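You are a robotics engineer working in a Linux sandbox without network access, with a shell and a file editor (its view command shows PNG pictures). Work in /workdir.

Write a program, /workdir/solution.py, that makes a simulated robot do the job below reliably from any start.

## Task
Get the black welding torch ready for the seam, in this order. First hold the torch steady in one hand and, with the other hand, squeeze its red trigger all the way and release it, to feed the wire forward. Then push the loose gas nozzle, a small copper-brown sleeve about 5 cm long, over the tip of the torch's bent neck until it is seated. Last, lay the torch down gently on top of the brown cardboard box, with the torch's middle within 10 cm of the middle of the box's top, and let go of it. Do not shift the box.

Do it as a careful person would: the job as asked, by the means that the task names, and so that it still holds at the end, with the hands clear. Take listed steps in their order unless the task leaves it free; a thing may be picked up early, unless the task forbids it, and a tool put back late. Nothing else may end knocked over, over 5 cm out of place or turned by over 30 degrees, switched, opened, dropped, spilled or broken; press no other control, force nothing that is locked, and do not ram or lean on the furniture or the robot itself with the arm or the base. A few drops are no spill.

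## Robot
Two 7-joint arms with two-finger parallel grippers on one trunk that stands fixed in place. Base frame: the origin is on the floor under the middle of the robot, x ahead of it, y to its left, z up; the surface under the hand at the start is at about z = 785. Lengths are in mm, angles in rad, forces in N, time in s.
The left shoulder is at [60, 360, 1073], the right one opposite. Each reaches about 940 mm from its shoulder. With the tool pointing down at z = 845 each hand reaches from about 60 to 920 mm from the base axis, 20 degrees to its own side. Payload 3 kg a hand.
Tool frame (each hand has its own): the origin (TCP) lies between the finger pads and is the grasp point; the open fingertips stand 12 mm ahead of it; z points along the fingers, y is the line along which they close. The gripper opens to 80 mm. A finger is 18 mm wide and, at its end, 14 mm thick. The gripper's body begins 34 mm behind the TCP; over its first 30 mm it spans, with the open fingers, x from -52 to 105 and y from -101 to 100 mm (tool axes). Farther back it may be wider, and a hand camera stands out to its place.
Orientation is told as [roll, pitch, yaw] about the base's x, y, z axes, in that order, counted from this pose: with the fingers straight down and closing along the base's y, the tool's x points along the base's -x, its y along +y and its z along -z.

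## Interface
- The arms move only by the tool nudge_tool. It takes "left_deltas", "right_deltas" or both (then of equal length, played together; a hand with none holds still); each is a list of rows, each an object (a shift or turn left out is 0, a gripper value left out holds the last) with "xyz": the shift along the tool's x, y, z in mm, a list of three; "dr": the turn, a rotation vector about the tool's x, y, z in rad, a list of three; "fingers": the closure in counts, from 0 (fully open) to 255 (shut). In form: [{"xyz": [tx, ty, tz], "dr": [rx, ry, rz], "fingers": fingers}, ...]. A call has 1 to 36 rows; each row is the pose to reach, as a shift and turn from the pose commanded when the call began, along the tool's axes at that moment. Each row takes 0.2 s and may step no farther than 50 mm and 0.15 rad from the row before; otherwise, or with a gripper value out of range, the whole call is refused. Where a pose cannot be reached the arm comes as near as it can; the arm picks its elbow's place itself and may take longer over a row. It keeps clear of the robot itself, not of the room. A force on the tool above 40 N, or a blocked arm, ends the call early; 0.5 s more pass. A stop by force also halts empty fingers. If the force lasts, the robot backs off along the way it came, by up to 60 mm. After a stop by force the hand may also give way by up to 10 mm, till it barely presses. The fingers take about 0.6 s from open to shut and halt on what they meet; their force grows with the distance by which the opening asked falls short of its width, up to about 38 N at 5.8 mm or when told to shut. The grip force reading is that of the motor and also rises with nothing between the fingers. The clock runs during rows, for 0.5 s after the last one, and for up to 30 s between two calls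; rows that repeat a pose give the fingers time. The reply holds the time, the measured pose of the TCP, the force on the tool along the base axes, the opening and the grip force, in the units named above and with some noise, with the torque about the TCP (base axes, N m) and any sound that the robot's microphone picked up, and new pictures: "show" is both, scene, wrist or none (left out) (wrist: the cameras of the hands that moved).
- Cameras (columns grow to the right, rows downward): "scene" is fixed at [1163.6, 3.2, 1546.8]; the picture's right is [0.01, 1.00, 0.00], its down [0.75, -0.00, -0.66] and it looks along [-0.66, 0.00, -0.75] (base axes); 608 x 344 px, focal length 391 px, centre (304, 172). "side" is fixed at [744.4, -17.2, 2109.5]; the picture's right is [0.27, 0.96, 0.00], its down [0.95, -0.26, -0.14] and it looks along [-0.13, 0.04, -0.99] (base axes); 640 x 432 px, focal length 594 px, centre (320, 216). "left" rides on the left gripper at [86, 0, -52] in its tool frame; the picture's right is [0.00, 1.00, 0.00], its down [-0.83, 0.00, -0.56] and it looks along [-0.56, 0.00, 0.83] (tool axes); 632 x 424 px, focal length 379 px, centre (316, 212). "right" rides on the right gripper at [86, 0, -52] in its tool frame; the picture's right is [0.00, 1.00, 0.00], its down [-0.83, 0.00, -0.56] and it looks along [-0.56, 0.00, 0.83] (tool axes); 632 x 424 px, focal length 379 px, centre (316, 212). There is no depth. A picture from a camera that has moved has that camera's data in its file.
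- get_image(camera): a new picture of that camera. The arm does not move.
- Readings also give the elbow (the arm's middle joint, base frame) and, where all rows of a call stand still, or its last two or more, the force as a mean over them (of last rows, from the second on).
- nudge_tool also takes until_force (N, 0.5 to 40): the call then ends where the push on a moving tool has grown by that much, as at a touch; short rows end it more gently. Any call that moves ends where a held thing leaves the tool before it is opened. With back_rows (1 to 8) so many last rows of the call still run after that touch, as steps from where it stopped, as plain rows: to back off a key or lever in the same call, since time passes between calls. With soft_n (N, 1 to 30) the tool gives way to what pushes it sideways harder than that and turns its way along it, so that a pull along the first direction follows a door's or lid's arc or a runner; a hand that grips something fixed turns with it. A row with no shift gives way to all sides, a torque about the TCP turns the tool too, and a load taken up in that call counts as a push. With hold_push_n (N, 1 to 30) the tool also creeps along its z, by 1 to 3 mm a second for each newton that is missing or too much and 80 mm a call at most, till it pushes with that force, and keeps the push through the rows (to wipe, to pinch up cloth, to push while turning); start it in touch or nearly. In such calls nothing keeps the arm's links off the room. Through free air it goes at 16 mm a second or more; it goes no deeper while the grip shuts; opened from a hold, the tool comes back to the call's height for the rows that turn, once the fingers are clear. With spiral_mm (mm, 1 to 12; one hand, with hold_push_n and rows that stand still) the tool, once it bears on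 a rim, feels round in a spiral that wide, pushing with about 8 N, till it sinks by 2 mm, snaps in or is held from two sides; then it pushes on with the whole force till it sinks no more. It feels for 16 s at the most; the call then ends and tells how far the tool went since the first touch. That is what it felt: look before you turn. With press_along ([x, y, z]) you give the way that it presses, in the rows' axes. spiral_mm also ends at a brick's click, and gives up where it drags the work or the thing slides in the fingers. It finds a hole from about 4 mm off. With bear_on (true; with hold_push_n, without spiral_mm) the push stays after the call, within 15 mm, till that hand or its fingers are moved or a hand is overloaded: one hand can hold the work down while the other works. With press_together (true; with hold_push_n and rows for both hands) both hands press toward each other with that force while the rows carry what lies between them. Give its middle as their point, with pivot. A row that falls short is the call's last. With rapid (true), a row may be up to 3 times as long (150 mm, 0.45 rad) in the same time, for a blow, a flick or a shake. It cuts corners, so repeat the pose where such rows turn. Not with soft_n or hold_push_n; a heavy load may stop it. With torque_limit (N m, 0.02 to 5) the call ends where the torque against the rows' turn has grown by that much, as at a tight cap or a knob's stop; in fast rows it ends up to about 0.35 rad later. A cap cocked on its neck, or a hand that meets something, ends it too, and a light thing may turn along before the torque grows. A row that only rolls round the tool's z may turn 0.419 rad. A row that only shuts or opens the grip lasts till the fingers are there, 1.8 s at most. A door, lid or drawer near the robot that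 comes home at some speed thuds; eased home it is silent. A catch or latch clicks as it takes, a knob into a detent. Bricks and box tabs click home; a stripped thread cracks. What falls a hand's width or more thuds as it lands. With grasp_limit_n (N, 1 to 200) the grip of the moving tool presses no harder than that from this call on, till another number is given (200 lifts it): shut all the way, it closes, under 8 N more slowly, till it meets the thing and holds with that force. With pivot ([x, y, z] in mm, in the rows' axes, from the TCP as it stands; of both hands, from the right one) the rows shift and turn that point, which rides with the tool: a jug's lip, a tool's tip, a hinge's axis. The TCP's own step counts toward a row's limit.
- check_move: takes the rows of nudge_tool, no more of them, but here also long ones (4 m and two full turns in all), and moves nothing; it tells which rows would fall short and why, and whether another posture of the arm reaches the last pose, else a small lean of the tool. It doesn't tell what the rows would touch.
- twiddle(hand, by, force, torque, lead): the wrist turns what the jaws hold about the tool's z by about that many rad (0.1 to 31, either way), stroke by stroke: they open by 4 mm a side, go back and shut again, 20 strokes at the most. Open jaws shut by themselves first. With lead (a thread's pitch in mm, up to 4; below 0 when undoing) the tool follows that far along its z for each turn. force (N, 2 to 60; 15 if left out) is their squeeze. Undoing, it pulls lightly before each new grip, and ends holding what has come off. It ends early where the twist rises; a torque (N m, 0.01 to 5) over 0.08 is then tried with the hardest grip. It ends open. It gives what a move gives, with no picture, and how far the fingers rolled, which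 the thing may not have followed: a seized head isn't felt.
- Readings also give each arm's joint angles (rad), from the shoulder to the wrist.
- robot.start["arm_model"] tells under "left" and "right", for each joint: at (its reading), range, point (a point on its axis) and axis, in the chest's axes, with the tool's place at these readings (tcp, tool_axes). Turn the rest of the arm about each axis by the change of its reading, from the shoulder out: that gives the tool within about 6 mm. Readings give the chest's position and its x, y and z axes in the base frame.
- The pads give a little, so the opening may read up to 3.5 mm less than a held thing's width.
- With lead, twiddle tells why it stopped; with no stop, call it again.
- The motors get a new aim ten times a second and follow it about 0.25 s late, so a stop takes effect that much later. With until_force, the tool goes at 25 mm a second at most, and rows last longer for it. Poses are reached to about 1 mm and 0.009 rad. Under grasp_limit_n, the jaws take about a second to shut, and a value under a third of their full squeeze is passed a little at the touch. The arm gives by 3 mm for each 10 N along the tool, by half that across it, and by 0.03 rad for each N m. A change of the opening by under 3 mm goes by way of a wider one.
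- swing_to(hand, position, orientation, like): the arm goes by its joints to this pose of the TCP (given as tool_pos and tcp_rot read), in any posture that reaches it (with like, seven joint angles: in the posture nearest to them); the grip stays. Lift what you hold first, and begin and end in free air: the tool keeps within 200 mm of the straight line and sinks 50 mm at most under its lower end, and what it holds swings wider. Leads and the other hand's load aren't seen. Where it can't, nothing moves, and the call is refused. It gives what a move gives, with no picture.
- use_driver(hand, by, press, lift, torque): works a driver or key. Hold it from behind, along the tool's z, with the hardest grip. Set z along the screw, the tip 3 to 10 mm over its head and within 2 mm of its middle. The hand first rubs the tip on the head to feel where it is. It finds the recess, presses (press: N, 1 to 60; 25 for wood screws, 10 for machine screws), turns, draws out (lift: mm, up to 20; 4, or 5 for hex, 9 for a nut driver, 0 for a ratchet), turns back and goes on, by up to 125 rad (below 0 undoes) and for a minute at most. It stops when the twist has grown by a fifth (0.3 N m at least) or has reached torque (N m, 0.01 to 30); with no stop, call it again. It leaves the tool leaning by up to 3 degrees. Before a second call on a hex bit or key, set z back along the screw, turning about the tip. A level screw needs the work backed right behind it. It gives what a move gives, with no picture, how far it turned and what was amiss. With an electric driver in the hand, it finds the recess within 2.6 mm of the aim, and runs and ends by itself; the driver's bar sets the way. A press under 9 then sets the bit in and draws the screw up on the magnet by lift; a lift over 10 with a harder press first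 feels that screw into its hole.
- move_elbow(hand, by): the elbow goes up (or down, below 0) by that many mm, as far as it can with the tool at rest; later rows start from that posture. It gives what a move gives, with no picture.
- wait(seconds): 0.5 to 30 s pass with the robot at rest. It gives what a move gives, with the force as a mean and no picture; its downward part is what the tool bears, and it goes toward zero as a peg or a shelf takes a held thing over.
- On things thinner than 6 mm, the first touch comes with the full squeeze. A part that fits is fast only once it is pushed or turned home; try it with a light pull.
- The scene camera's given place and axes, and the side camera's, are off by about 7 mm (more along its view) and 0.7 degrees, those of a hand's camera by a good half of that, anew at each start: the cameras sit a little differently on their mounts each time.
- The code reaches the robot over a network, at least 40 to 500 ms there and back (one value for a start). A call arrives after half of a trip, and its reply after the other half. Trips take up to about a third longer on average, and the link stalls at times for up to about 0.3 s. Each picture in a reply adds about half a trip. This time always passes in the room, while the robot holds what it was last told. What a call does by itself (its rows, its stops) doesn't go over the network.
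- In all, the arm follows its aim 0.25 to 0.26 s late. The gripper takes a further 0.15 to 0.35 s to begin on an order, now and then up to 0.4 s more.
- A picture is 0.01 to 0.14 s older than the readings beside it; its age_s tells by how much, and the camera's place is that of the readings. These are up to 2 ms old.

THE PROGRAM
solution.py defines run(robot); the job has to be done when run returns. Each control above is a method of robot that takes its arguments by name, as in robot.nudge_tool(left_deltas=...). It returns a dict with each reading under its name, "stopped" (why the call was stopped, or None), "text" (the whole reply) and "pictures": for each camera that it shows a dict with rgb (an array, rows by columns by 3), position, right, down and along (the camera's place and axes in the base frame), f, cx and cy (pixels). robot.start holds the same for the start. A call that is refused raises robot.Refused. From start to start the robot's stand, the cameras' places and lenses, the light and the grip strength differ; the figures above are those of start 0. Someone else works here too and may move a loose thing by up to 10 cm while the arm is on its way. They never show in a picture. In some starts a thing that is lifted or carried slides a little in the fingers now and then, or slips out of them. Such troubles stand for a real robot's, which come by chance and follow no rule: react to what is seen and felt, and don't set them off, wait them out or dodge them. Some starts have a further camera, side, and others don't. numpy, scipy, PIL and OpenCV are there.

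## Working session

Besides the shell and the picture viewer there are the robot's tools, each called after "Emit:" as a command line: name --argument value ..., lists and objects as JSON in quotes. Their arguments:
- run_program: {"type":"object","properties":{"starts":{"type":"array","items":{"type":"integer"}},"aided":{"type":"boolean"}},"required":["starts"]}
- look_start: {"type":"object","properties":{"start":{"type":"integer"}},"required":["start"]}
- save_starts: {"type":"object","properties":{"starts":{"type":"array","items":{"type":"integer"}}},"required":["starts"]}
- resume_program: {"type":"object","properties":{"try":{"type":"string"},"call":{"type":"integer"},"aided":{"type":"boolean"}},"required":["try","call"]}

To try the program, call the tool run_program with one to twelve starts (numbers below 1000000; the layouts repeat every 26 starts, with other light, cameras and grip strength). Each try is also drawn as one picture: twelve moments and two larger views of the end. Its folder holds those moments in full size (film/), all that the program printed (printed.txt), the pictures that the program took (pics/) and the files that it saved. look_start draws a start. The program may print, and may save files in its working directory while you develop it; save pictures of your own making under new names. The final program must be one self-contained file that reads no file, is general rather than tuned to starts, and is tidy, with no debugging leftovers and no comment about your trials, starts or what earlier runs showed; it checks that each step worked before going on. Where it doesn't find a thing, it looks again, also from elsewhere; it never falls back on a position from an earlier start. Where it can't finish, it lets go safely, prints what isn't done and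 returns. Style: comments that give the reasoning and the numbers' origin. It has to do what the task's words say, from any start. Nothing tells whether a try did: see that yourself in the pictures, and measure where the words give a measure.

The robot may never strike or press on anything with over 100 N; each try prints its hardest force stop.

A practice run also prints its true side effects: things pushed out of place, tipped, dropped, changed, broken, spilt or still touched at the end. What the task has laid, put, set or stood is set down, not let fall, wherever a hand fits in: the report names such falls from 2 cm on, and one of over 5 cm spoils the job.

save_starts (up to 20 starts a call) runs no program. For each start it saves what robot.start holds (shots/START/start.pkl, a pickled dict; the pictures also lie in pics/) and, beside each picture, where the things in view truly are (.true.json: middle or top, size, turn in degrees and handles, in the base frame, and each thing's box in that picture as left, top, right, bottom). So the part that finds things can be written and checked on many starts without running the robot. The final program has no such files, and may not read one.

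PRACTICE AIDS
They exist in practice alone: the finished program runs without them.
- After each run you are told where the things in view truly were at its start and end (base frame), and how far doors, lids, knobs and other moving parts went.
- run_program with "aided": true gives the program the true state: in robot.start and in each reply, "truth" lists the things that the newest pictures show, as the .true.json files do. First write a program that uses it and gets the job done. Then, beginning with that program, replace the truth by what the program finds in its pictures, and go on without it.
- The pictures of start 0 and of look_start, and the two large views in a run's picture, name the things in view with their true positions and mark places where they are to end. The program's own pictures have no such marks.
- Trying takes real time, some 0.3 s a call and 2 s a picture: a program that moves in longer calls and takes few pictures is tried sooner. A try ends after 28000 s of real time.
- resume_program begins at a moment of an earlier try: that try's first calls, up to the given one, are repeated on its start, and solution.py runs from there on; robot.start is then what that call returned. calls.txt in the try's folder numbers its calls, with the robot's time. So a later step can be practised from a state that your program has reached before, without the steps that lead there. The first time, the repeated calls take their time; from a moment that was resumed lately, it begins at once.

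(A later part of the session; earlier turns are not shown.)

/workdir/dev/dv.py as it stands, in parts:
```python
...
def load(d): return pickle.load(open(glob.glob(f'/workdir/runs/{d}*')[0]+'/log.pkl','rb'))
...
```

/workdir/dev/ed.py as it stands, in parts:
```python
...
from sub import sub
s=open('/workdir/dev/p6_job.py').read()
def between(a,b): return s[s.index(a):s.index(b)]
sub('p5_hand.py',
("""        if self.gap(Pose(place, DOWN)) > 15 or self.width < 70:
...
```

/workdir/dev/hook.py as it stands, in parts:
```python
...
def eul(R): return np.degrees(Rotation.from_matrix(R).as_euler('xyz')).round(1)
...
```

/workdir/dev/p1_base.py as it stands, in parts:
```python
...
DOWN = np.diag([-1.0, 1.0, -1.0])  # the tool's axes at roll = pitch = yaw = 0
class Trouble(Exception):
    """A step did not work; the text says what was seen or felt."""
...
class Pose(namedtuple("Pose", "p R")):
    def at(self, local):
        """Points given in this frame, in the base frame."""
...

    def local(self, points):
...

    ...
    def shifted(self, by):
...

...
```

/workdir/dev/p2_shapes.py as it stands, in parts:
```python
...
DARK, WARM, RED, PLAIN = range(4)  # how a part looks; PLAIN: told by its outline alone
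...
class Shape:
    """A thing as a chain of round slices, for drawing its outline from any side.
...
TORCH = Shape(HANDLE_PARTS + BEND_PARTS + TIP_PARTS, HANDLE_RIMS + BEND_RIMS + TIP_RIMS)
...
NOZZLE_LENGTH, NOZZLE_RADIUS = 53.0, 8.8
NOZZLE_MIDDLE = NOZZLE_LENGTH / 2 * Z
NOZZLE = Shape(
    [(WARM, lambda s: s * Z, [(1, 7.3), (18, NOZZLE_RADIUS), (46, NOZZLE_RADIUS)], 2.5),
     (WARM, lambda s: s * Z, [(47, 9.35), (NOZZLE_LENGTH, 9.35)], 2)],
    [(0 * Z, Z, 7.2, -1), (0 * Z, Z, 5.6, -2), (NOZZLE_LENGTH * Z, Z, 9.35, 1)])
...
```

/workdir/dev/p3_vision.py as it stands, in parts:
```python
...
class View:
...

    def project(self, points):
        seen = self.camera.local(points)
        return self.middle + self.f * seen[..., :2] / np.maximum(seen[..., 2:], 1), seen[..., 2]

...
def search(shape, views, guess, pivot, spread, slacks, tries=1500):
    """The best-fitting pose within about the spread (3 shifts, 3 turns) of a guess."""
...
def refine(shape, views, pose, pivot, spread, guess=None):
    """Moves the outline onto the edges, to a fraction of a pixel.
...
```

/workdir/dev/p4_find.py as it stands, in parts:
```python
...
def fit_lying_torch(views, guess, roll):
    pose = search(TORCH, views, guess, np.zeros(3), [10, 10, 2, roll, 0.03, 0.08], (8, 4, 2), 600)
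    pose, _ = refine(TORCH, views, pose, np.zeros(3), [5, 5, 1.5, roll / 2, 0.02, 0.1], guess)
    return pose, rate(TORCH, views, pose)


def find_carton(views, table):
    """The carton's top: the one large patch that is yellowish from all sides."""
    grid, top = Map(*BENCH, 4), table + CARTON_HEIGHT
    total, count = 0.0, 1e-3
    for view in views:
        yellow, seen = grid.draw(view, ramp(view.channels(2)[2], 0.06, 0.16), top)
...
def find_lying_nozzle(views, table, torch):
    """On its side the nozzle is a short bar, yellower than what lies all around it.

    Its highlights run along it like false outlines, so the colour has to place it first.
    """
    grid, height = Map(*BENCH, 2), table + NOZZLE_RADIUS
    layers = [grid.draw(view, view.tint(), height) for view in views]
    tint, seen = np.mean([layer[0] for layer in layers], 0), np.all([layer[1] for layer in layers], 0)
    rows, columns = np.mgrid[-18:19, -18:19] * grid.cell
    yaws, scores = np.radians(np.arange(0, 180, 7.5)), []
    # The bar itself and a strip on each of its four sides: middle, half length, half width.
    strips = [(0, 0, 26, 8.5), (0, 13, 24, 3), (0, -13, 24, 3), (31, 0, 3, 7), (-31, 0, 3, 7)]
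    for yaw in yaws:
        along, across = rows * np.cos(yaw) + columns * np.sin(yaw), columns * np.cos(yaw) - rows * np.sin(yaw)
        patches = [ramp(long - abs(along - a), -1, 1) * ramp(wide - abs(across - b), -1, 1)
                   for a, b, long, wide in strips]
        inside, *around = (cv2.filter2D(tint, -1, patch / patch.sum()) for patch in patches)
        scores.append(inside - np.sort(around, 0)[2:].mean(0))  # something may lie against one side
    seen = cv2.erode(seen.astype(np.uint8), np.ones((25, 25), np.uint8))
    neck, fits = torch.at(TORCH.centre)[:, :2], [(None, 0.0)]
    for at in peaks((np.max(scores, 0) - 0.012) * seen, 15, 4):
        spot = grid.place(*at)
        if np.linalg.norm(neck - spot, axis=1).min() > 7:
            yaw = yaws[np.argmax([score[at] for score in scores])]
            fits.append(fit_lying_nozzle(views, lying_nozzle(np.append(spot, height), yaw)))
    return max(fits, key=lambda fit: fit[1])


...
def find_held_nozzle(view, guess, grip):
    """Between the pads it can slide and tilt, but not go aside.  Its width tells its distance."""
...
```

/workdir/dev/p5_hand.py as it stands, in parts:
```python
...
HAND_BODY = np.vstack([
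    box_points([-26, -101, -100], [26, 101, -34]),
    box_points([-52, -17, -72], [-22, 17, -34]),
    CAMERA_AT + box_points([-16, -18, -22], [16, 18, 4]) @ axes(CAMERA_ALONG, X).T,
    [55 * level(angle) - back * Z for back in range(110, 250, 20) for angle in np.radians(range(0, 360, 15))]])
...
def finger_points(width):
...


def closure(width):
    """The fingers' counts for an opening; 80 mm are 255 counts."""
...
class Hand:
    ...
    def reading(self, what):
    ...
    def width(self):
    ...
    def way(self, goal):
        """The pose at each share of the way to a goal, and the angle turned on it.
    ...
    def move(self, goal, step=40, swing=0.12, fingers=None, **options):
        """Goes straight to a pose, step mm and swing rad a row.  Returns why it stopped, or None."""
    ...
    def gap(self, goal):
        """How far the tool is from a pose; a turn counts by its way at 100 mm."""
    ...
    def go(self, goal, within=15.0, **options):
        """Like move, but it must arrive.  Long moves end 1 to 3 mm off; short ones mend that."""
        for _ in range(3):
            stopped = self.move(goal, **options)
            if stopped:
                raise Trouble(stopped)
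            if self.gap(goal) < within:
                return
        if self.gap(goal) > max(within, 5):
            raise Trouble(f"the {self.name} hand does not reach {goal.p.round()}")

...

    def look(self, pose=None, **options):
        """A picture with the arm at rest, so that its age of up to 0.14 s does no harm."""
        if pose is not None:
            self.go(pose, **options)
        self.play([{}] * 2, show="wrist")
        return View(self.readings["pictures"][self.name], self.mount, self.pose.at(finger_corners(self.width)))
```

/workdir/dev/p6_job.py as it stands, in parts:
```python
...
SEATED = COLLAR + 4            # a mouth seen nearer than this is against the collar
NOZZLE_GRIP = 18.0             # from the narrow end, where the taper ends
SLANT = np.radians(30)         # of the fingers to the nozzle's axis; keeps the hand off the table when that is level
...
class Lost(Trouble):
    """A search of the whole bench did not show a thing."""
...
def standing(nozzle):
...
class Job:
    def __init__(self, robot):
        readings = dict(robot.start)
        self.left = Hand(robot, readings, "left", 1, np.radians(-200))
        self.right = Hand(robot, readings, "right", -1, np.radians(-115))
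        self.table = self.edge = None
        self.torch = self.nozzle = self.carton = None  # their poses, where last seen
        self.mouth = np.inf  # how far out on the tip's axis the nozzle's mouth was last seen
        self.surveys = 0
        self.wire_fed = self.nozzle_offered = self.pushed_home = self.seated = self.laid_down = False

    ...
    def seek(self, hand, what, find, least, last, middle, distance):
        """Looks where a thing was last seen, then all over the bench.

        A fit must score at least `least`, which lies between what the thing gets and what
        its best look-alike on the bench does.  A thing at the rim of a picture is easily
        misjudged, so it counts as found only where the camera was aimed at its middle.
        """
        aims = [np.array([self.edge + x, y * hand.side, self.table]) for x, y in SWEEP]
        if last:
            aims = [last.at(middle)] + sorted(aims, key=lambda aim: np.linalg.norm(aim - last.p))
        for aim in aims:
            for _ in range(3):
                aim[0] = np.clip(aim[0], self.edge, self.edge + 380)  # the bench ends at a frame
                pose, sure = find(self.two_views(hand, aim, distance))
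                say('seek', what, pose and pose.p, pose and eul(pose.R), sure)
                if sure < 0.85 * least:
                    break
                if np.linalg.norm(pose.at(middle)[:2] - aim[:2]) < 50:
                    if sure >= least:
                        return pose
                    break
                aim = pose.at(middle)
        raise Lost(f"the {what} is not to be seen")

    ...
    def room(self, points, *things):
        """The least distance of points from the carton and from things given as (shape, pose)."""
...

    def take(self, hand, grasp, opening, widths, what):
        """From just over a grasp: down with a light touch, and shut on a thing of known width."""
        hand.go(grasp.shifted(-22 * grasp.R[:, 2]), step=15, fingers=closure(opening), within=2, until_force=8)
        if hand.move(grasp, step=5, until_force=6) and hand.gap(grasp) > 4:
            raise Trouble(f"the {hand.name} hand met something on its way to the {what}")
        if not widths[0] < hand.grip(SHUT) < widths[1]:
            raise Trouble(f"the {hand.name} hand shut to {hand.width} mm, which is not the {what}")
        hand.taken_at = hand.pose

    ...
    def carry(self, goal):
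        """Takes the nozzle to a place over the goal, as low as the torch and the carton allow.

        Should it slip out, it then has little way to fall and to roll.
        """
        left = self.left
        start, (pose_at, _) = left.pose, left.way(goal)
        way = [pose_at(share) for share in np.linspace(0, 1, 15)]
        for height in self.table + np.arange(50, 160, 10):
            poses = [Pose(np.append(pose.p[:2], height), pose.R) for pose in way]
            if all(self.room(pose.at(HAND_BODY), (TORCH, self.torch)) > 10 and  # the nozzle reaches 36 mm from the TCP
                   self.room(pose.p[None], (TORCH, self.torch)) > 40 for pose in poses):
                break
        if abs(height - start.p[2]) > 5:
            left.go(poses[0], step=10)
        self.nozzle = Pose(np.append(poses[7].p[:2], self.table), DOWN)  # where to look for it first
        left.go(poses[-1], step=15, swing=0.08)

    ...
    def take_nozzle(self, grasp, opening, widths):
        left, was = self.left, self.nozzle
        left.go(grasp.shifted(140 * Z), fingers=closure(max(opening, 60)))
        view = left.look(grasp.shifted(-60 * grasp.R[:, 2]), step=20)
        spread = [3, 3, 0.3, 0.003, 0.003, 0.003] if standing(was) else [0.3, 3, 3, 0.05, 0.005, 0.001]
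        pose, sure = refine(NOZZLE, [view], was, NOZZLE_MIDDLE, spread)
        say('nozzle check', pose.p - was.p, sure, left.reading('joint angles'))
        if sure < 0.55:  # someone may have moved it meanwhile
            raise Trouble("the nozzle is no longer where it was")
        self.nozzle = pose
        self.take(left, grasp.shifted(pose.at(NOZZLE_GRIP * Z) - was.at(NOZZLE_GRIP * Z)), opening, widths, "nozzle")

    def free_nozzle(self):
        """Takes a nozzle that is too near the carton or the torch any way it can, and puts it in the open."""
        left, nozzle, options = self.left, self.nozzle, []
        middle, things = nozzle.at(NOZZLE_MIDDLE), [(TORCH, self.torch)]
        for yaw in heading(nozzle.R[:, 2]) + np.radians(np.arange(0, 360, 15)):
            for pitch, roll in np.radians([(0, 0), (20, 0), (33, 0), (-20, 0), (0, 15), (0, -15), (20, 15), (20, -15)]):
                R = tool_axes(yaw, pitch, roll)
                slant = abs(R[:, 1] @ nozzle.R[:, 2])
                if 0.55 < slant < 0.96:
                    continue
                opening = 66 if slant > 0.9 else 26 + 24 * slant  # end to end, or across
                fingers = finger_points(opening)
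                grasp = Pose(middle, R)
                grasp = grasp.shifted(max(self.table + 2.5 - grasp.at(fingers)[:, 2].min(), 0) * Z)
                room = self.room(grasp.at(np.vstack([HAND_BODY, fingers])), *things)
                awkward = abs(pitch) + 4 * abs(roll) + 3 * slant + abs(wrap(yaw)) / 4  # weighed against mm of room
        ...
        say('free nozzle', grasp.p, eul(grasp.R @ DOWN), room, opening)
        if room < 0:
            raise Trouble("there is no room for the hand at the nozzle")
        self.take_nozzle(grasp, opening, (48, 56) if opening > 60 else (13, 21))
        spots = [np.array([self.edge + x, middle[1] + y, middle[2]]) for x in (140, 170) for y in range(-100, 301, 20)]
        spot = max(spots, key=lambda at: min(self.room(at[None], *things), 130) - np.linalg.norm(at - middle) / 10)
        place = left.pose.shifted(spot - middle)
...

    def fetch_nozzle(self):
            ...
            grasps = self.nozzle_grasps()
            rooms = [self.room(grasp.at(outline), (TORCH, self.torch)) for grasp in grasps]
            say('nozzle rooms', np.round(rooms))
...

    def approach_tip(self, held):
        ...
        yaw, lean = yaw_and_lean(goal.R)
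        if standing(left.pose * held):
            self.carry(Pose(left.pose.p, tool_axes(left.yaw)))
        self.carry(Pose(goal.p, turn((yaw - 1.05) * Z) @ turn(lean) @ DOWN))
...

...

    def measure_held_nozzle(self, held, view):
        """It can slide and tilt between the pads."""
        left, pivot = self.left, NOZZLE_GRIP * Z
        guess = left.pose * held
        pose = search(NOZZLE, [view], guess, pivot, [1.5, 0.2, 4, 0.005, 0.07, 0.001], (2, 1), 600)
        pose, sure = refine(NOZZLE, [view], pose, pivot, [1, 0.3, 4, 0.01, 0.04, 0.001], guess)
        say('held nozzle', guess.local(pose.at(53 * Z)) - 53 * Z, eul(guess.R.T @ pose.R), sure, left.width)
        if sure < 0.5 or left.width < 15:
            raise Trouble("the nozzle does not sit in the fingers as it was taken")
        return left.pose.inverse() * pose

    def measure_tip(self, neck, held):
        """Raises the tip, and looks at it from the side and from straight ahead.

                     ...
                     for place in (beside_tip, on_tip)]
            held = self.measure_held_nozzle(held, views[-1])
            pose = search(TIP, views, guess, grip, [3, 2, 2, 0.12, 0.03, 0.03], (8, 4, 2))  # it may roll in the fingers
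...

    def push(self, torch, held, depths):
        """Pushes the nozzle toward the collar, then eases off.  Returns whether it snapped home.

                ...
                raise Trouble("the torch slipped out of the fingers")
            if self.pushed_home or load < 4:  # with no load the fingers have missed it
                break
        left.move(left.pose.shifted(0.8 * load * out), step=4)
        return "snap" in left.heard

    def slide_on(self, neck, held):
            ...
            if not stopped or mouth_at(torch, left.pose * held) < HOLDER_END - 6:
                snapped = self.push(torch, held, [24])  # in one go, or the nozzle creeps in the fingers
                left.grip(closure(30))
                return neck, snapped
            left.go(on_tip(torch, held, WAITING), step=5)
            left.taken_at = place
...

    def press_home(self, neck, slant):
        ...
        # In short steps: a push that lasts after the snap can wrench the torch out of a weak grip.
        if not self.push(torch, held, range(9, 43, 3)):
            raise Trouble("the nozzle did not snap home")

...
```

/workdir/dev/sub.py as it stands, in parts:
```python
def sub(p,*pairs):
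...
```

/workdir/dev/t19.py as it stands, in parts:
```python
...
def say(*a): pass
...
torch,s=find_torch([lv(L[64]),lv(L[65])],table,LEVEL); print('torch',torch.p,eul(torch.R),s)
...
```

```bash
cd /workdir && grep -ah "touch_down" runs/031_start407/trace.txt | cut -c1-200 | head -4; python3 - <<'E'
import sys,re; sys.path.insert(0,'dev')
from sub import sub
sub('p3_vision.py',
('''    def project(self, points):
''','''    def hide(self, shape, pose):
        """Takes a known thing, and 2 mm round it, out of what the picture is taken to show."""
        for pixel, depth, radius in zip(*self.project(pose.at(shape.centre)), shape.radius):
            if depth > 30:
                cv2.circle(self.clear, pixel.round().astype(int).tolist(), int((radius + 2) * self.f / depth), 0, -1)

    def project(self, points):
'''))
sub('p4_find.py',
("""    neck, fits = torch.at(TORCH.centre)[:, :2], [(None, 0.0)]
""","""    neck, fits = torch.at(TORCH.centre)[:, :2], [(None, 0.0)]
    for view in views:  # the nozzle may have rolled against the neck, which then covers a flank
        view.hide(TORCH, torch)
"""))
sub('p5_hand.py',
('''    def look(self, pose=None, **options):
''','''    def touching(self):
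        """The point of the hand at which the line of the force on it enters."""
        force, torque = np.array(self.reading("force")), 1000 * np.array(self.reading("ft_torque"))
        levers = np.vstack([HAND_BODY, finger_points(self.width)]) @ self.pose.R.T
        off_line = np.linalg.norm(np.cross(levers, force) - torque, axis=1)
        return self.pose.p + levers[np.argmin(off_line + 0.3 * levers @ force)]

    def look(self, pose=None, **options):
'''))
sub('p6_job.py',
("""        self.surveys = 0
""","""        self.felt = []       # (shape, pose) of things that the left hand has met on its way to the nozzle
        self.surveys = 0
"""),
("""        if last:
            aims = [last""","""        doubtful = []
        if last:
            aims = [last"""),
("""                        return pose
                    break
                aim = pose.at(middle)
        raise Lost(f"the {what} is not to be seen")
""","""                        return pose
                    doubtful.append((pose, sure))
                    break
                aim = pose.at(middle)
        if not doubtful:
            raise Lost(f"the {what} is not to be seen")
        return max(doubtful, key=lambda fit: fit[1])[0]  # the close look before the grasp will tell
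"""),
('''    def take(self, hand, grasp, opening, widths, what):
        """From just over a grasp: down with a light touch, and shut on a thing of known width."""
        hand.go(grasp.shifted(-22 * grasp.R[:, 2]), step=15, fingers=closure(opening), within=2, until_force=8)
        if hand.move(grasp, step=5, until_force=6) and hand.gap(grasp) > 4:
            raise Trouble(f"the {hand.name} hand met something on its way to the {what}")
''','''    def feel_down(self, hand, goal, **options):
        """Goes down with a light touch.  What the left hand meets is from then on kept clear of."""
        if hand.move(goal, until_force=7, **options) and hand.gap(goal) > 4:
            if hand is self.left:  # as a post, the thicker the farther from the fingers
                spot = hand.touching()
                radius = np.linalg.norm(spot - hand.pose.p) / 4
                self.felt.append((Shape([(PLAIN, lambda s: s * Z, [(-150, radius), (0, radius)], 5)], []), Pose(spot, DOWN.T @ DOWN)))
                say('felt', spot, radius)
            raise Trouble(f"the {hand.name} hand met something on its way down")

    def take(self, hand, grasp, opening, widths, what):
        """From just over a grasp: down, and shut on a thing of known width."""
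        above = grasp.shifted(-22 * grasp.R[:, 2])
        self.feel_down(hand, above, step=15, fingers=closure(opening))
        if hand.gap(above) > 2:
            hand.go(above, within=2, until_force=7)
        self.feel_down(hand, grasp, step=5)
'''.replace("""                self.felt.append((Shape([(PLAIN, lambda s: s * Z, [(-150, radius), (0, radius)], 5)], []), Pose(spot, DOWN.T @ DOWN)))
""","""                post = Shape([(PLAIN, lambda s: s * Z, [(0, radius), (150, radius)], 5)], [])
                self.felt.append((post, Pose(spot, DOWN)))
""")),
("""            if all(self.room(pose.at(HAND_BODY), (TORCH, self.torch)) > 10 and  # the nozzle reaches 36 mm from the TCP
                   self.room(pose.p[None], (TORCH, self.torch)) > 40 for pose in poses):
""","""            if all(self.room(pose.at(HAND_BODY), *things) > 10 and
                   self.room(pose.p[None], *things) > 40 for pose in poses):  # the nozzle reaches 36 mm from the TCP
"""),
("""        left = self.left
        start, (pose_at, _) = left.pose, left.way(goal)
""","""        left, things = self.left, [(TORCH, self.torch), *self.felt]
        start, (pose_at, _) = left.pose, left.way(goal)
"""),
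("""        view = left.look(grasp.shifted(-60 * grasp.R[:, 2]), step=20)
""","""        self.feel_down(left, grasp.shifted(-60 * grasp.R[:, 2]), step=20)
        view = left.look()
        if self.mouth == np.inf:
            view.hide(TORCH, self.torch)
"""),
('''"""Takes a nozzle that is too near the carton or the torch any way it can, and puts it in the open."""''',
 '''"""Takes a nozzle that is too near other things any way it can, and puts it in the open."""'''),
("middle, things = nozzle.at(NOZZLE_MIDDLE), [(TORCH, self.torch)]","middle, things = nozzle.at(NOZZLE_MIDDLE), [(TORCH, self.torch), *self.felt]"),
("""        if room < 0:
            raise Trouble("there is no room for the hand at the nozzle")
""","""        if room < 0:
            self.felt = []  # they are only rough guesses
            raise Trouble("there is no room for the hand at the nozzle")
"""),
("rooms = [self.room(grasp.at(outline), (TORCH, self.torch)) for grasp in grasps]","rooms = [self.room(grasp.at(outline), (TORCH, self.torch), *self.felt) for grasp in grasps]"),
("""        if standing(left.pose * held):
            self.carry(""","""        if left.pose.p[0] > self.edge + 240:  # farther in, workpieces stand about; the wide hand turns in the open
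            self.carry(left.pose.shifted((self.edge + 190 - left.pose.p[0]) * X))
        if standing(left.pose * held):
            self.carry("""),
('''    def measure_held_nozzle(self, held, view):
        """It can slide and tilt between the pads."""
        left, pivot = self.left, NOZZLE_GRIP * Z
        guess = left.pose * held
        pose = search(NOZZLE, [view], guess, pivot, [1.5, 0.2, 4, 0.005, 0.07, 0.001], (2, 1), 600)
        pose, sure = refine(NOZZLE, [view], pose, pivot, [1, 0.3, 4, 0.01, 0.04, 0.001], guess)
''','''    def measure_held_nozzle(self, held, view, missed):
        """One picture gives the mouth's height to some 4 mm, the grasp to 2 unless it has slid since."""
        left, grip, mouth = self.left, NOZZLE_GRIP * Z, NOZZLE_LENGTH * Z
        guess = left.pose * held
        pose, sure = find_held_nozzle(view, guess, grip)
        say('wide fit', guess.local(pose.at(mouth)) - mouth, eul(guess.R.T @ pose.R), sure)
        if not missed and np.all(abs(guess.local(pose.at(mouth)) - mouth) < [5, 3, 3.5]):
            pose, _ = refine(NOZZLE, [view], pose, grip, [1, 0.3, 4, 0.01, 0.02, 0.001], guess)
'''),
('''        if sure < 0.5 or left.width < 15:
            raise Trouble("the nozzle does not sit in the fingers as it was taken")''',
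'''        if sure < 0.5 or left.width < 13:
            raise Trouble("the nozzle is not to be seen in the fingers")'''),
("def measure_tip(self, neck, held):","def measure_tip(self, neck, held, missed):"),
("self.measure_held_nozzle(held, views[-1])","self.measure_held_nozzle(held, views[-1], missed)"),
("""        for _ in range(3):
            neck, held = self.measure_tip(neck, held)
""","""        for attempt in range(3):
            neck, held = self.measure_tip(neck, held, attempt > 0)
"""),
("""                snapped = self.push(torch, held, [24])  # in one go, or the nozzle creeps in the fingers
                left.grip(closure(30))
                return neck, snapped
""","""                snapped, load = self.push(torch, held, [24])  # in one go, or the nozzle creeps in the fingers
                if snapped or load > NO_LOAD:
                    left.grip(closure(30))
                    return neck, snapped
"""),
("Returns whether it snapped home.","Returns whether it snapped home, and the load."),
("""            if self.pushed_home or load < 4:  # with no load the fingers have missed it
""","""            if self.pushed_home or load < NO_LOAD:
"""),
('''        return "snap" in left.heard
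''','''        return "snap" in left.heard, load
'''),
("if not self.push(torch, held, range(9, 43, 3)):","if not self.push(torch, held, range(9, 43, 3))[0]:"),
("NOZZLE_GRIP = 18.0 ","NO_LOAD = 4.0                  # a push that meets less than this, a few times the noise, has missed\nNOZZLE_GRIP = 18.0 "),
)
E
python3 dev/t19.py; python3 dev/final.py
```

```text
 42 115.8 r touch_down<set_torch_down n6  [ 620.  -157.8  819.9] [-11   0  79] F [0.6, -1.9, -5.3] T [-0.21, -0.12, 0.27] w 35.5 41.2    
 43 118.3 r touch_down<set_torch_down n13 [ 619.5 -158.9  810. ] [-11   0  79] F [0.5, -0.7, -3.1] T [-0.02, -0.06, 0.29] w 35.5 41.2  stopped in row 8 (right hand): the force on the tool changed by a
 79 201.6 r touch_down<set_torch_down n6  [ 609.6 -207.7  820.2] [  5 -18  79] F [-0.7, -0.4, -2.1] T [0.31, -0.13, 0.27] w 36.8 41.4    
 80 204.1 r touch_down<set_torch_down n13 [ 609.5 -209.3  809.7] [  5 -18  79] F [0.7, -1.3, -1.5] T [0.01, -0.05, 0.26] w 36.8 40.6  stopped in row 9 (right hand): the force on the tool changed by as
torch [ 626.952 -102.678  803.338] [ 0.   1.3 82.3] 0.7234228924087992
51 [647.863  51.957 793.782] -48 0.81 0.3
53 None None 0.0 0.23
55 None None 0.0 0.42
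57 [645.819  54.917 793.405] -48 0.83 0.41
59 [645.724  54.93  793.883] -48 0.93 0.42
66 [650.119  38.586 793.606] -57 0.73 0.36
68 [648.058  41.647 793.5  ] -56 0.78 0.51
70 [649.557  42.179 793.068] -60 0.54 0.32
72 None None 0.0 0.28
74 [662.36   18.236 793.027] 99 0.33 0.46
76 None None 0.0 0.28
78 None None 0.0 0.2
unused: ['__mul__']
1577 lines; longest 120 0
```

```bash
cd /workdir; ls dev | head -100; wc -l dev/p*_*.py solution.py; cat dev/mkf.py; cat dev/mk.sh; cat dev/final.py
```

```text
cal.py
col.py
dv.py
e1.py
e10.py
e11.py
e12.py
e2.py
e3.py
e4.py
e5.py
e6.py
e7.py
e8.py
e9.py
ed.py
ex.py
faults.py
final.py
final_v1.py
held.pkl
hook.py
jt.py
kin.py
lib0.py
m_left.png
m_right.png
m_scene.png
meas.py
mk.sh
mkf.py
mklog.py
mont.py
mounts.pkl
old_p6_022.txt
old_p6_025.txt
old_p6_rolled.txt
p1_base.py
p2_shapes.py
p3_vision.py
p4_find.py
p5_hand.py
p6_job.py
show.py
sm.sh
sub.py
t.py
t10.py
t11.py
t12.py
t13.py
t14.py
t15.py
t16.py
t17.py
t18.py
t19.py
t2.py
t20.py
t3.py
t4.py
t5.py
t6.py
t7.py
t8.py
t9.py
tr.sh
v.png
    86 dev/p1_base.py
   122 dev/p2_shapes.py
   300 dev/p3_vision.py
   196 dev/p4_find.py
   183 dev/p5_hand.py
   712 dev/p6_job.py
  1577 solution.py
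  3176 total
# mkf.py start:fault ... -> dev/faults.py (development only)
import sys,pickle
table={}
for a in sys.argv[1:]:
    s,f=a.split(':'); S=pickle.load(open(f'/workdir/shots/{s}/start.pkl','rb'))
    table[f'{s}:{f}']=[*map(float,S['left_tool_pos']),*map(float,S['right_tool_pos'])]
open('/workdir/dev/faults.py','w').write('\n\n# ==== development only: induced faults\nFAULTS = %r\n'%table+'''
FAULT = []
def due(name):
    if name in FAULT:
        FAULT.remove(name); say('FAULT', name); return True
def drop(hand):
    hand.play([{'fingers': closure(hand.width + 25)}] * 2); hand.play([{}] * 5); 
    if hand.pose.p[2] > TABLE + 55: hand.play([{'fingers': SHUT}])
    raise Trouble('induced slip')
_init, _carry, _push, _ctorch, _mtip, _take = Job.__init__, Job.carry, Job.push, Job.carry_torch, Job.measure_tip, Job.take_nozzle
def init(self, robot):
    _init(self, robot)
    here = np.r_[robot.start['left_tool_pos'], robot.start['right_tool_pos']]
    key = min(FAULTS, key=lambda k: np.linalg.norm(FAULTS[k] - here))
    if np.linalg.norm(FAULTS[key] - here) < 5: FAULT.extend(key.split(':')[1].split(','))
    say('faults', FAULT)
    for f in list(FAULT):
        if f.startswith('grip'):
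            for h in (self.left, self.right): h.play([{}], grasp_limit_n=float(f[4:]))
N = [0]
def carry(self, goal):
    _carry(self, goal)
    if self.left.taken_at:
        N[0] += 1
        if due('carry%d' % N[0]): drop(self.left)
        if N[0] == 2 and due('bycarton'):
            _carry(self, Pose(self.carton.p + [-128, 60, 0], tool_axes(np.radians(100), 0.7))); self.left.move(self.left.pose.shifted((self.table + 42 - self.left.pose.p[2]) * Z), until_force=5); drop(self.left)
def mtip(self, neck, held):
    neck, held = _mtip(self, neck, held)
    if due("wait"): drop(self.left)
    if due('hang'):
        torch = self.right.pose * neck
        self.left.go(on_tip(torch, held, TIP_END + 8), step=5, within=1)
        self.left.taken_at, self.nozzle_offered = None, True
        self.left.move(on_tip(torch, held, 73.5), step=2.5, until_force=10); drop(self.left)
    if due('neck'): drop(self.right)
    return neck, held
def push(self, torch, held, depths):
    if due('stuck'):
        _push(self, torch, held, [-2]); drop(self.left)
    return _push(self, torch, held, depths)
M = [0]
def ctorch(self, held, goal):
    out = _ctorch(self, held, goal); M[0] += 1
    if due('torch%d' % M[0]) or goal.p[2] > self.table + 60 and due('overbox'): drop(self.right)
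    if goal.p[2] > self.table + 60 and due('beforebox'):
        self.right.go(self.right.pose.shifted(-170 * X)); drop(self.right)
    return out
Job.__init__, Job.carry, Job.push, Job.carry_torch, Job.measure_tip = init, carry, push, ctorch, mtip
''')
#!/bin/bash
# usage: mk.sh [experiment file]; builds solution.py with the development hook
cd /workdir; cat dev/p[0-9]_*.py $1 dev/hook.py > solution.py; python3 -c "import ast;ast.parse(open('solution.py').read())"
import glob,re,ast
text=''.join(open(f).read() for f in sorted(glob.glob('/workdir/dev/p[0-9]_*.py')))
text=''.join(l for l in text.splitlines(True) if not re.match(r'\s*say\(',l))
text=re.sub(r'\n{4,}','\n\n\n',text)
text=re.sub(r'\n+(# -{10,})',r'\n\n\n\1',text).rstrip()+'\n'
ast.parse(text); assert 'say(' not in text and 'eul(' not in text and 'truth' not in text
open('/workdir/solution.py','w').write(text)
# names that are set but never read
tree=ast.parse(text)
for f in ast.walk(tree):
    if isinstance(f,ast.FunctionDef):
        st={n.id for n in ast.walk(f) if isinstance(n,ast.Name) and isinstance(n.ctx,ast.Store)}|{a.arg for a in f.args.args}
        ld={n.id for n in ast.walk(f) if isinstance(n,ast.Name) and isinstance(n.ctx,ast.Load)}
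        if st-ld-{'_','self'}: print(f.name,st-ld-{'_','self'})
names=[n.name for n in ast.walk(tree) if isinstance(n,(ast.FunctionDef,ast.ClassDef))]+[t.id for n in tree.body if isinstance(n,ast.Assign) for x in n.targets for t in ast.walk(x) if isinstance(t,ast.Name)]
print('unused:',[n for n in names if len(re.findall(r'\b'+n+r'\b',text))<2])
print(len(text.splitlines()),'lines; longest',max(map(len,text.splitlines())), sum(len(l)>120 for l in text.splitlines()))
```

```bash
cd /workdir; cat dev/p5_*.py
```

```text
# ----------------------------------------------------------------------------- the hands

CAMERA_AT = np.array([86.4, 0.0, -51.8])      # a hand's camera, in its tool frame
CAMERA_ALONG = np.array([-0.563, 0.0, 0.827])
OPEN, SHUT = 0, 255


def box_points(low, high):
    lines = [np.linspace(a, b, 2 + int((b - a) / 12)) for a, b in zip(low, high)]
    return np.stack(np.meshgrid(*lines), -1).reshape(-1, 3)


# The hand without its fingers, in the tool frame: the gripper's body, the lug opposite
# the camera, the camera and the wrist.  The task gives the extents, pictures the rest.
HAND_BODY = np.vstack([
    box_points([-26, -101, -100], [26, 101, -34]),
    box_points([-52, -17, -72], [-22, 17, -34]),
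    CAMERA_AT + box_points([-16, -18, -22], [16, 18, 4]) @ axes(CAMERA_ALONG, X).T,
    [55 * level(angle) - back * Z for back in range(110, 250, 20) for angle in np.radians(range(0, 360, 15))]])


def finger_corners(width):
    """The corners of the two fingers, which thicken toward the body, with 2 mm to spare."""
    return np.array([[[x, side * (width / 2 + y), z] for x in (-11, 11)
                      for y, z in ((-2, 14), (16, 14), (-2, -34), (32, -34))] for side in (1, -1)])


def finger_points(width):
    one = box_points([-9, width / 2, -34], [9, width / 2 + 14, 12])
    return np.vstack([one, one * [1, -1, 1]])


def closure(width):
    """The fingers' counts for an opening; 80 mm are 255 counts."""
    return int(np.clip(round(255 * (1 - width / 80)), OPEN, SHUT))


def tool_axes(yaw, pitch=0.0, roll=0.0):
    """A positive pitch raises the camera's side of the hand."""
    return turn(yaw * Z) @ turn(pitch * Y) @ turn(roll * X) @ DOWN


def yaw_and_lean(R):
    """Splits tool axes into a turn about the vertical and a lean in the turned frame."""
    _, _, z, w = Rotation.from_matrix(R @ DOWN).as_quat()
    yaw = 2 * np.arctan2(z, w)
    return yaw, turn_of(turn(-yaw * Z) @ R @ DOWN)


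def aim_camera(target, distance, R):
    """The tool's pose that has the target in the middle of the hand camera's picture."""
    return Pose(np.asarray(target, float) - R @ (CAMERA_AT + distance * CAMERA_ALONG), R)


class Hand:
    """One arm with its gripper and camera.  Both hands share the dict of latest readings."""

    def __init__(self, robot, readings, name, side, least_yaw):
        self.robot, self.readings, self.name, self.side = robot, readings, name, side
        self.shoulder = np.array([60.0, 360.0 * side, 1073.0])
        self.least_yaw = least_yaw  # the wrist's range: from here on for one full turn
        self.yaw = wrap(yaw_and_lean(self.pose.R)[0])
        self.posture = list(self.reading("joint angles"))
        self.mount = np.zeros(6)
        self.taken_at = None  # the tool's pose where it took what it holds
        self.heard = ""       # the sounds during this hand's calls

    def reading(self, what):
        return self.readings[f"{self.name}_{what}"]

    @property
    def pose(self):
        R = Rotation.from_euler("xyz", self.reading("tcp_rot")).as_matrix() @ DOWN
        return Pose(np.array(self.reading("tool_pos"), float), R)

    @property
    def width(self):
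        return self.reading("gripper_width")

    def play(self, rows, **options):
        """One call of nudge_tool.  Returns why it stopped early, or None."""
        reply = self.robot.nudge_tool(**{f"{self.name}_deltas": rows}, **options)
        self.readings.update(reply)
        self.heard += reply["text"].partition("heard:")[2].partition("\n")[0]
        self.yaw += wrap(yaw_and_lean(self.pose.R)[0] - self.yaw)
        return reply["stopped"]

    def way(self, goal):
        """The pose at each share of the way to a goal, and the angle turned on it.

        Yaw and lean change evenly, each by itself, so that a level gripper stays level,
        and a large yaw goes the way round that the wrist allows.
        """
        start = self.pose
        (_, lean), (goal_yaw, goal_lean) = yaw_and_lean(start.R), yaw_and_lean(goal.R)
        yaw, by = self.yaw, wrap(goal_yaw - self.yaw)
        if abs(by) > 0.6:
            by = self.least_yaw + (goal_yaw - self.least_yaw) % (2 * np.pi) - yaw

        def pose_at(share):
            R = turn((yaw + share * by) * Z) @ turn(lean + share * (goal_lean - lean)) @ DOWN
            return Pose(start.p + share * (goal.p - start.p), R)

        turns = [turn_of(pose_at(share).R.T @ pose_at(share + 0.1).R) for share in (0, 0.45, 0.9)]
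        return pose_at, 10 * np.linalg.norm(turns, axis=1).max()

    def move(self, goal, step=40, swing=0.12, fingers=None, **options):
        """Goes straight to a pose, step mm and swing rad a row.  Returns why it stopped, or None."""
        pose_at, angle = self.way(goal)
        length = max(np.linalg.norm(goal.p - self.pose.p) / step, angle / swing, 0.1)
        legs = int(np.ceil(length / 24))  # no call then turns by as much as half a turn
        count = int(np.ceil(length / legs)) + (length > 1)
        strides = np.minimum(np.minimum(np.arange(count) + 1, count - np.arange(count)), 2)  # soft at both ends
        shares = np.append(np.cumsum(strides) / strides.sum(), 1)
        for leg in range(legs):
            ways = [pose_at(leg / legs).inverse() * pose_at((leg + share) / legs) for share in shares]
            rows = [{"xyz": way.p.tolist(), "dr": turn_of(way.R).tolist()} for way in ways]
            if fingers is not None:
                rows = [dict(row, fingers=fingers) for row in rows]
            stopped = self.play(rows, **options)
            if stopped or self.gap(pose_at((leg + 1) / legs)) > 25:
                return stopped
        return None

    def gap(self, goal):
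        """How far the tool is from a pose; a turn counts by its way at 100 mm."""
        way = self.pose.inverse() * goal
        return np.linalg.norm(way.p) + 100 * np.linalg.norm(turn_of(way.R))

    def go(self, goal, within=15.0, **options):
        """Like move, but it must arrive.  Long moves end 1 to 3 mm off; short ones mend that."""
        for _ in range(3):
            stopped = self.move(goal, **options)
            if stopped:
                raise Trouble(stopped)
            if self.gap(goal) < within:
                return
        if self.gap(goal) > max(within, 5):
            raise Trouble(f"the {self.name} hand does not reach {goal.p.round()}")

    def park(self):
        """Goes aside, high over the table, and takes up the first posture again.

        On long ways the arm lets its elbow drift down and outward, till a joint is at its end.
        """
        place = np.array([540.0, 400.0 * self.side, 1050.0])
        if self.pose.R[2, 2] > -0.9:  # a leaning hand that turned at once would flip its wrist
            self.move(Pose(place, tool_axes(self.yaw)), fingers=OPEN)
        if self.gap(Pose(place, DOWN)) > 15 or self.width < 70:
            self.move(Pose(place, DOWN), fingers=OPEN)
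        if self.pose.p[2] < place[2] - 100:  # a swing may sink by 50 mm, and the carton is 70 high
            raise Trouble(f"the {self.name} hand does not get clear of the table")
        drift = np.abs(np.subtract(self.reading("joint angles"), self.posture)).max()
        if drift > 0.6 or self.gap(Pose(place, DOWN)) > 15:
            self.readings.update(self.robot.swing_to(hand=self.name, position=place.tolist(),
                                                     orientation=[0, 0, 0], like=self.posture))
            self.yaw = wrap(yaw_and_lean(self.pose.R)[0])
            say('swung', self.name, self.reading('joint angles'), self.pose.p)

    def grip(self, fingers):
        self.play([{"fingers": fingers}] * 2)
        return self.width

    def force(self):
        """The force on the tool at rest, as a mean."""
        self.play([{}] * 4)
        return np.array(self.reading("mean force"), float)

    def touching(self):
        """The point of the hand at which the line of the force on it enters."""
        force, torque = np.array(self.reading("force")), 1000 * np.array(self.reading("ft_torque"))
        levers = np.vstack([HAND_BODY, finger_points(self.width)]) @ self.pose.R.T
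        off_line = np.linalg.norm(np.cross(levers, force) - torque, axis=1)
        return self.pose.p + levers[np.argmin(off_line + 0.3 * levers @ force)]

    def look(self, pose=None, **options):
        """A picture with the arm at rest, so that its age of up to 0.14 s does no harm."""
        if pose is not None:
            self.go(pose, **options)
        self.play([{}] * 2, show="wrist")
        return View(self.readings["pictures"][self.name], self.mount, self.pose.at(finger_corners(self.width)))
```

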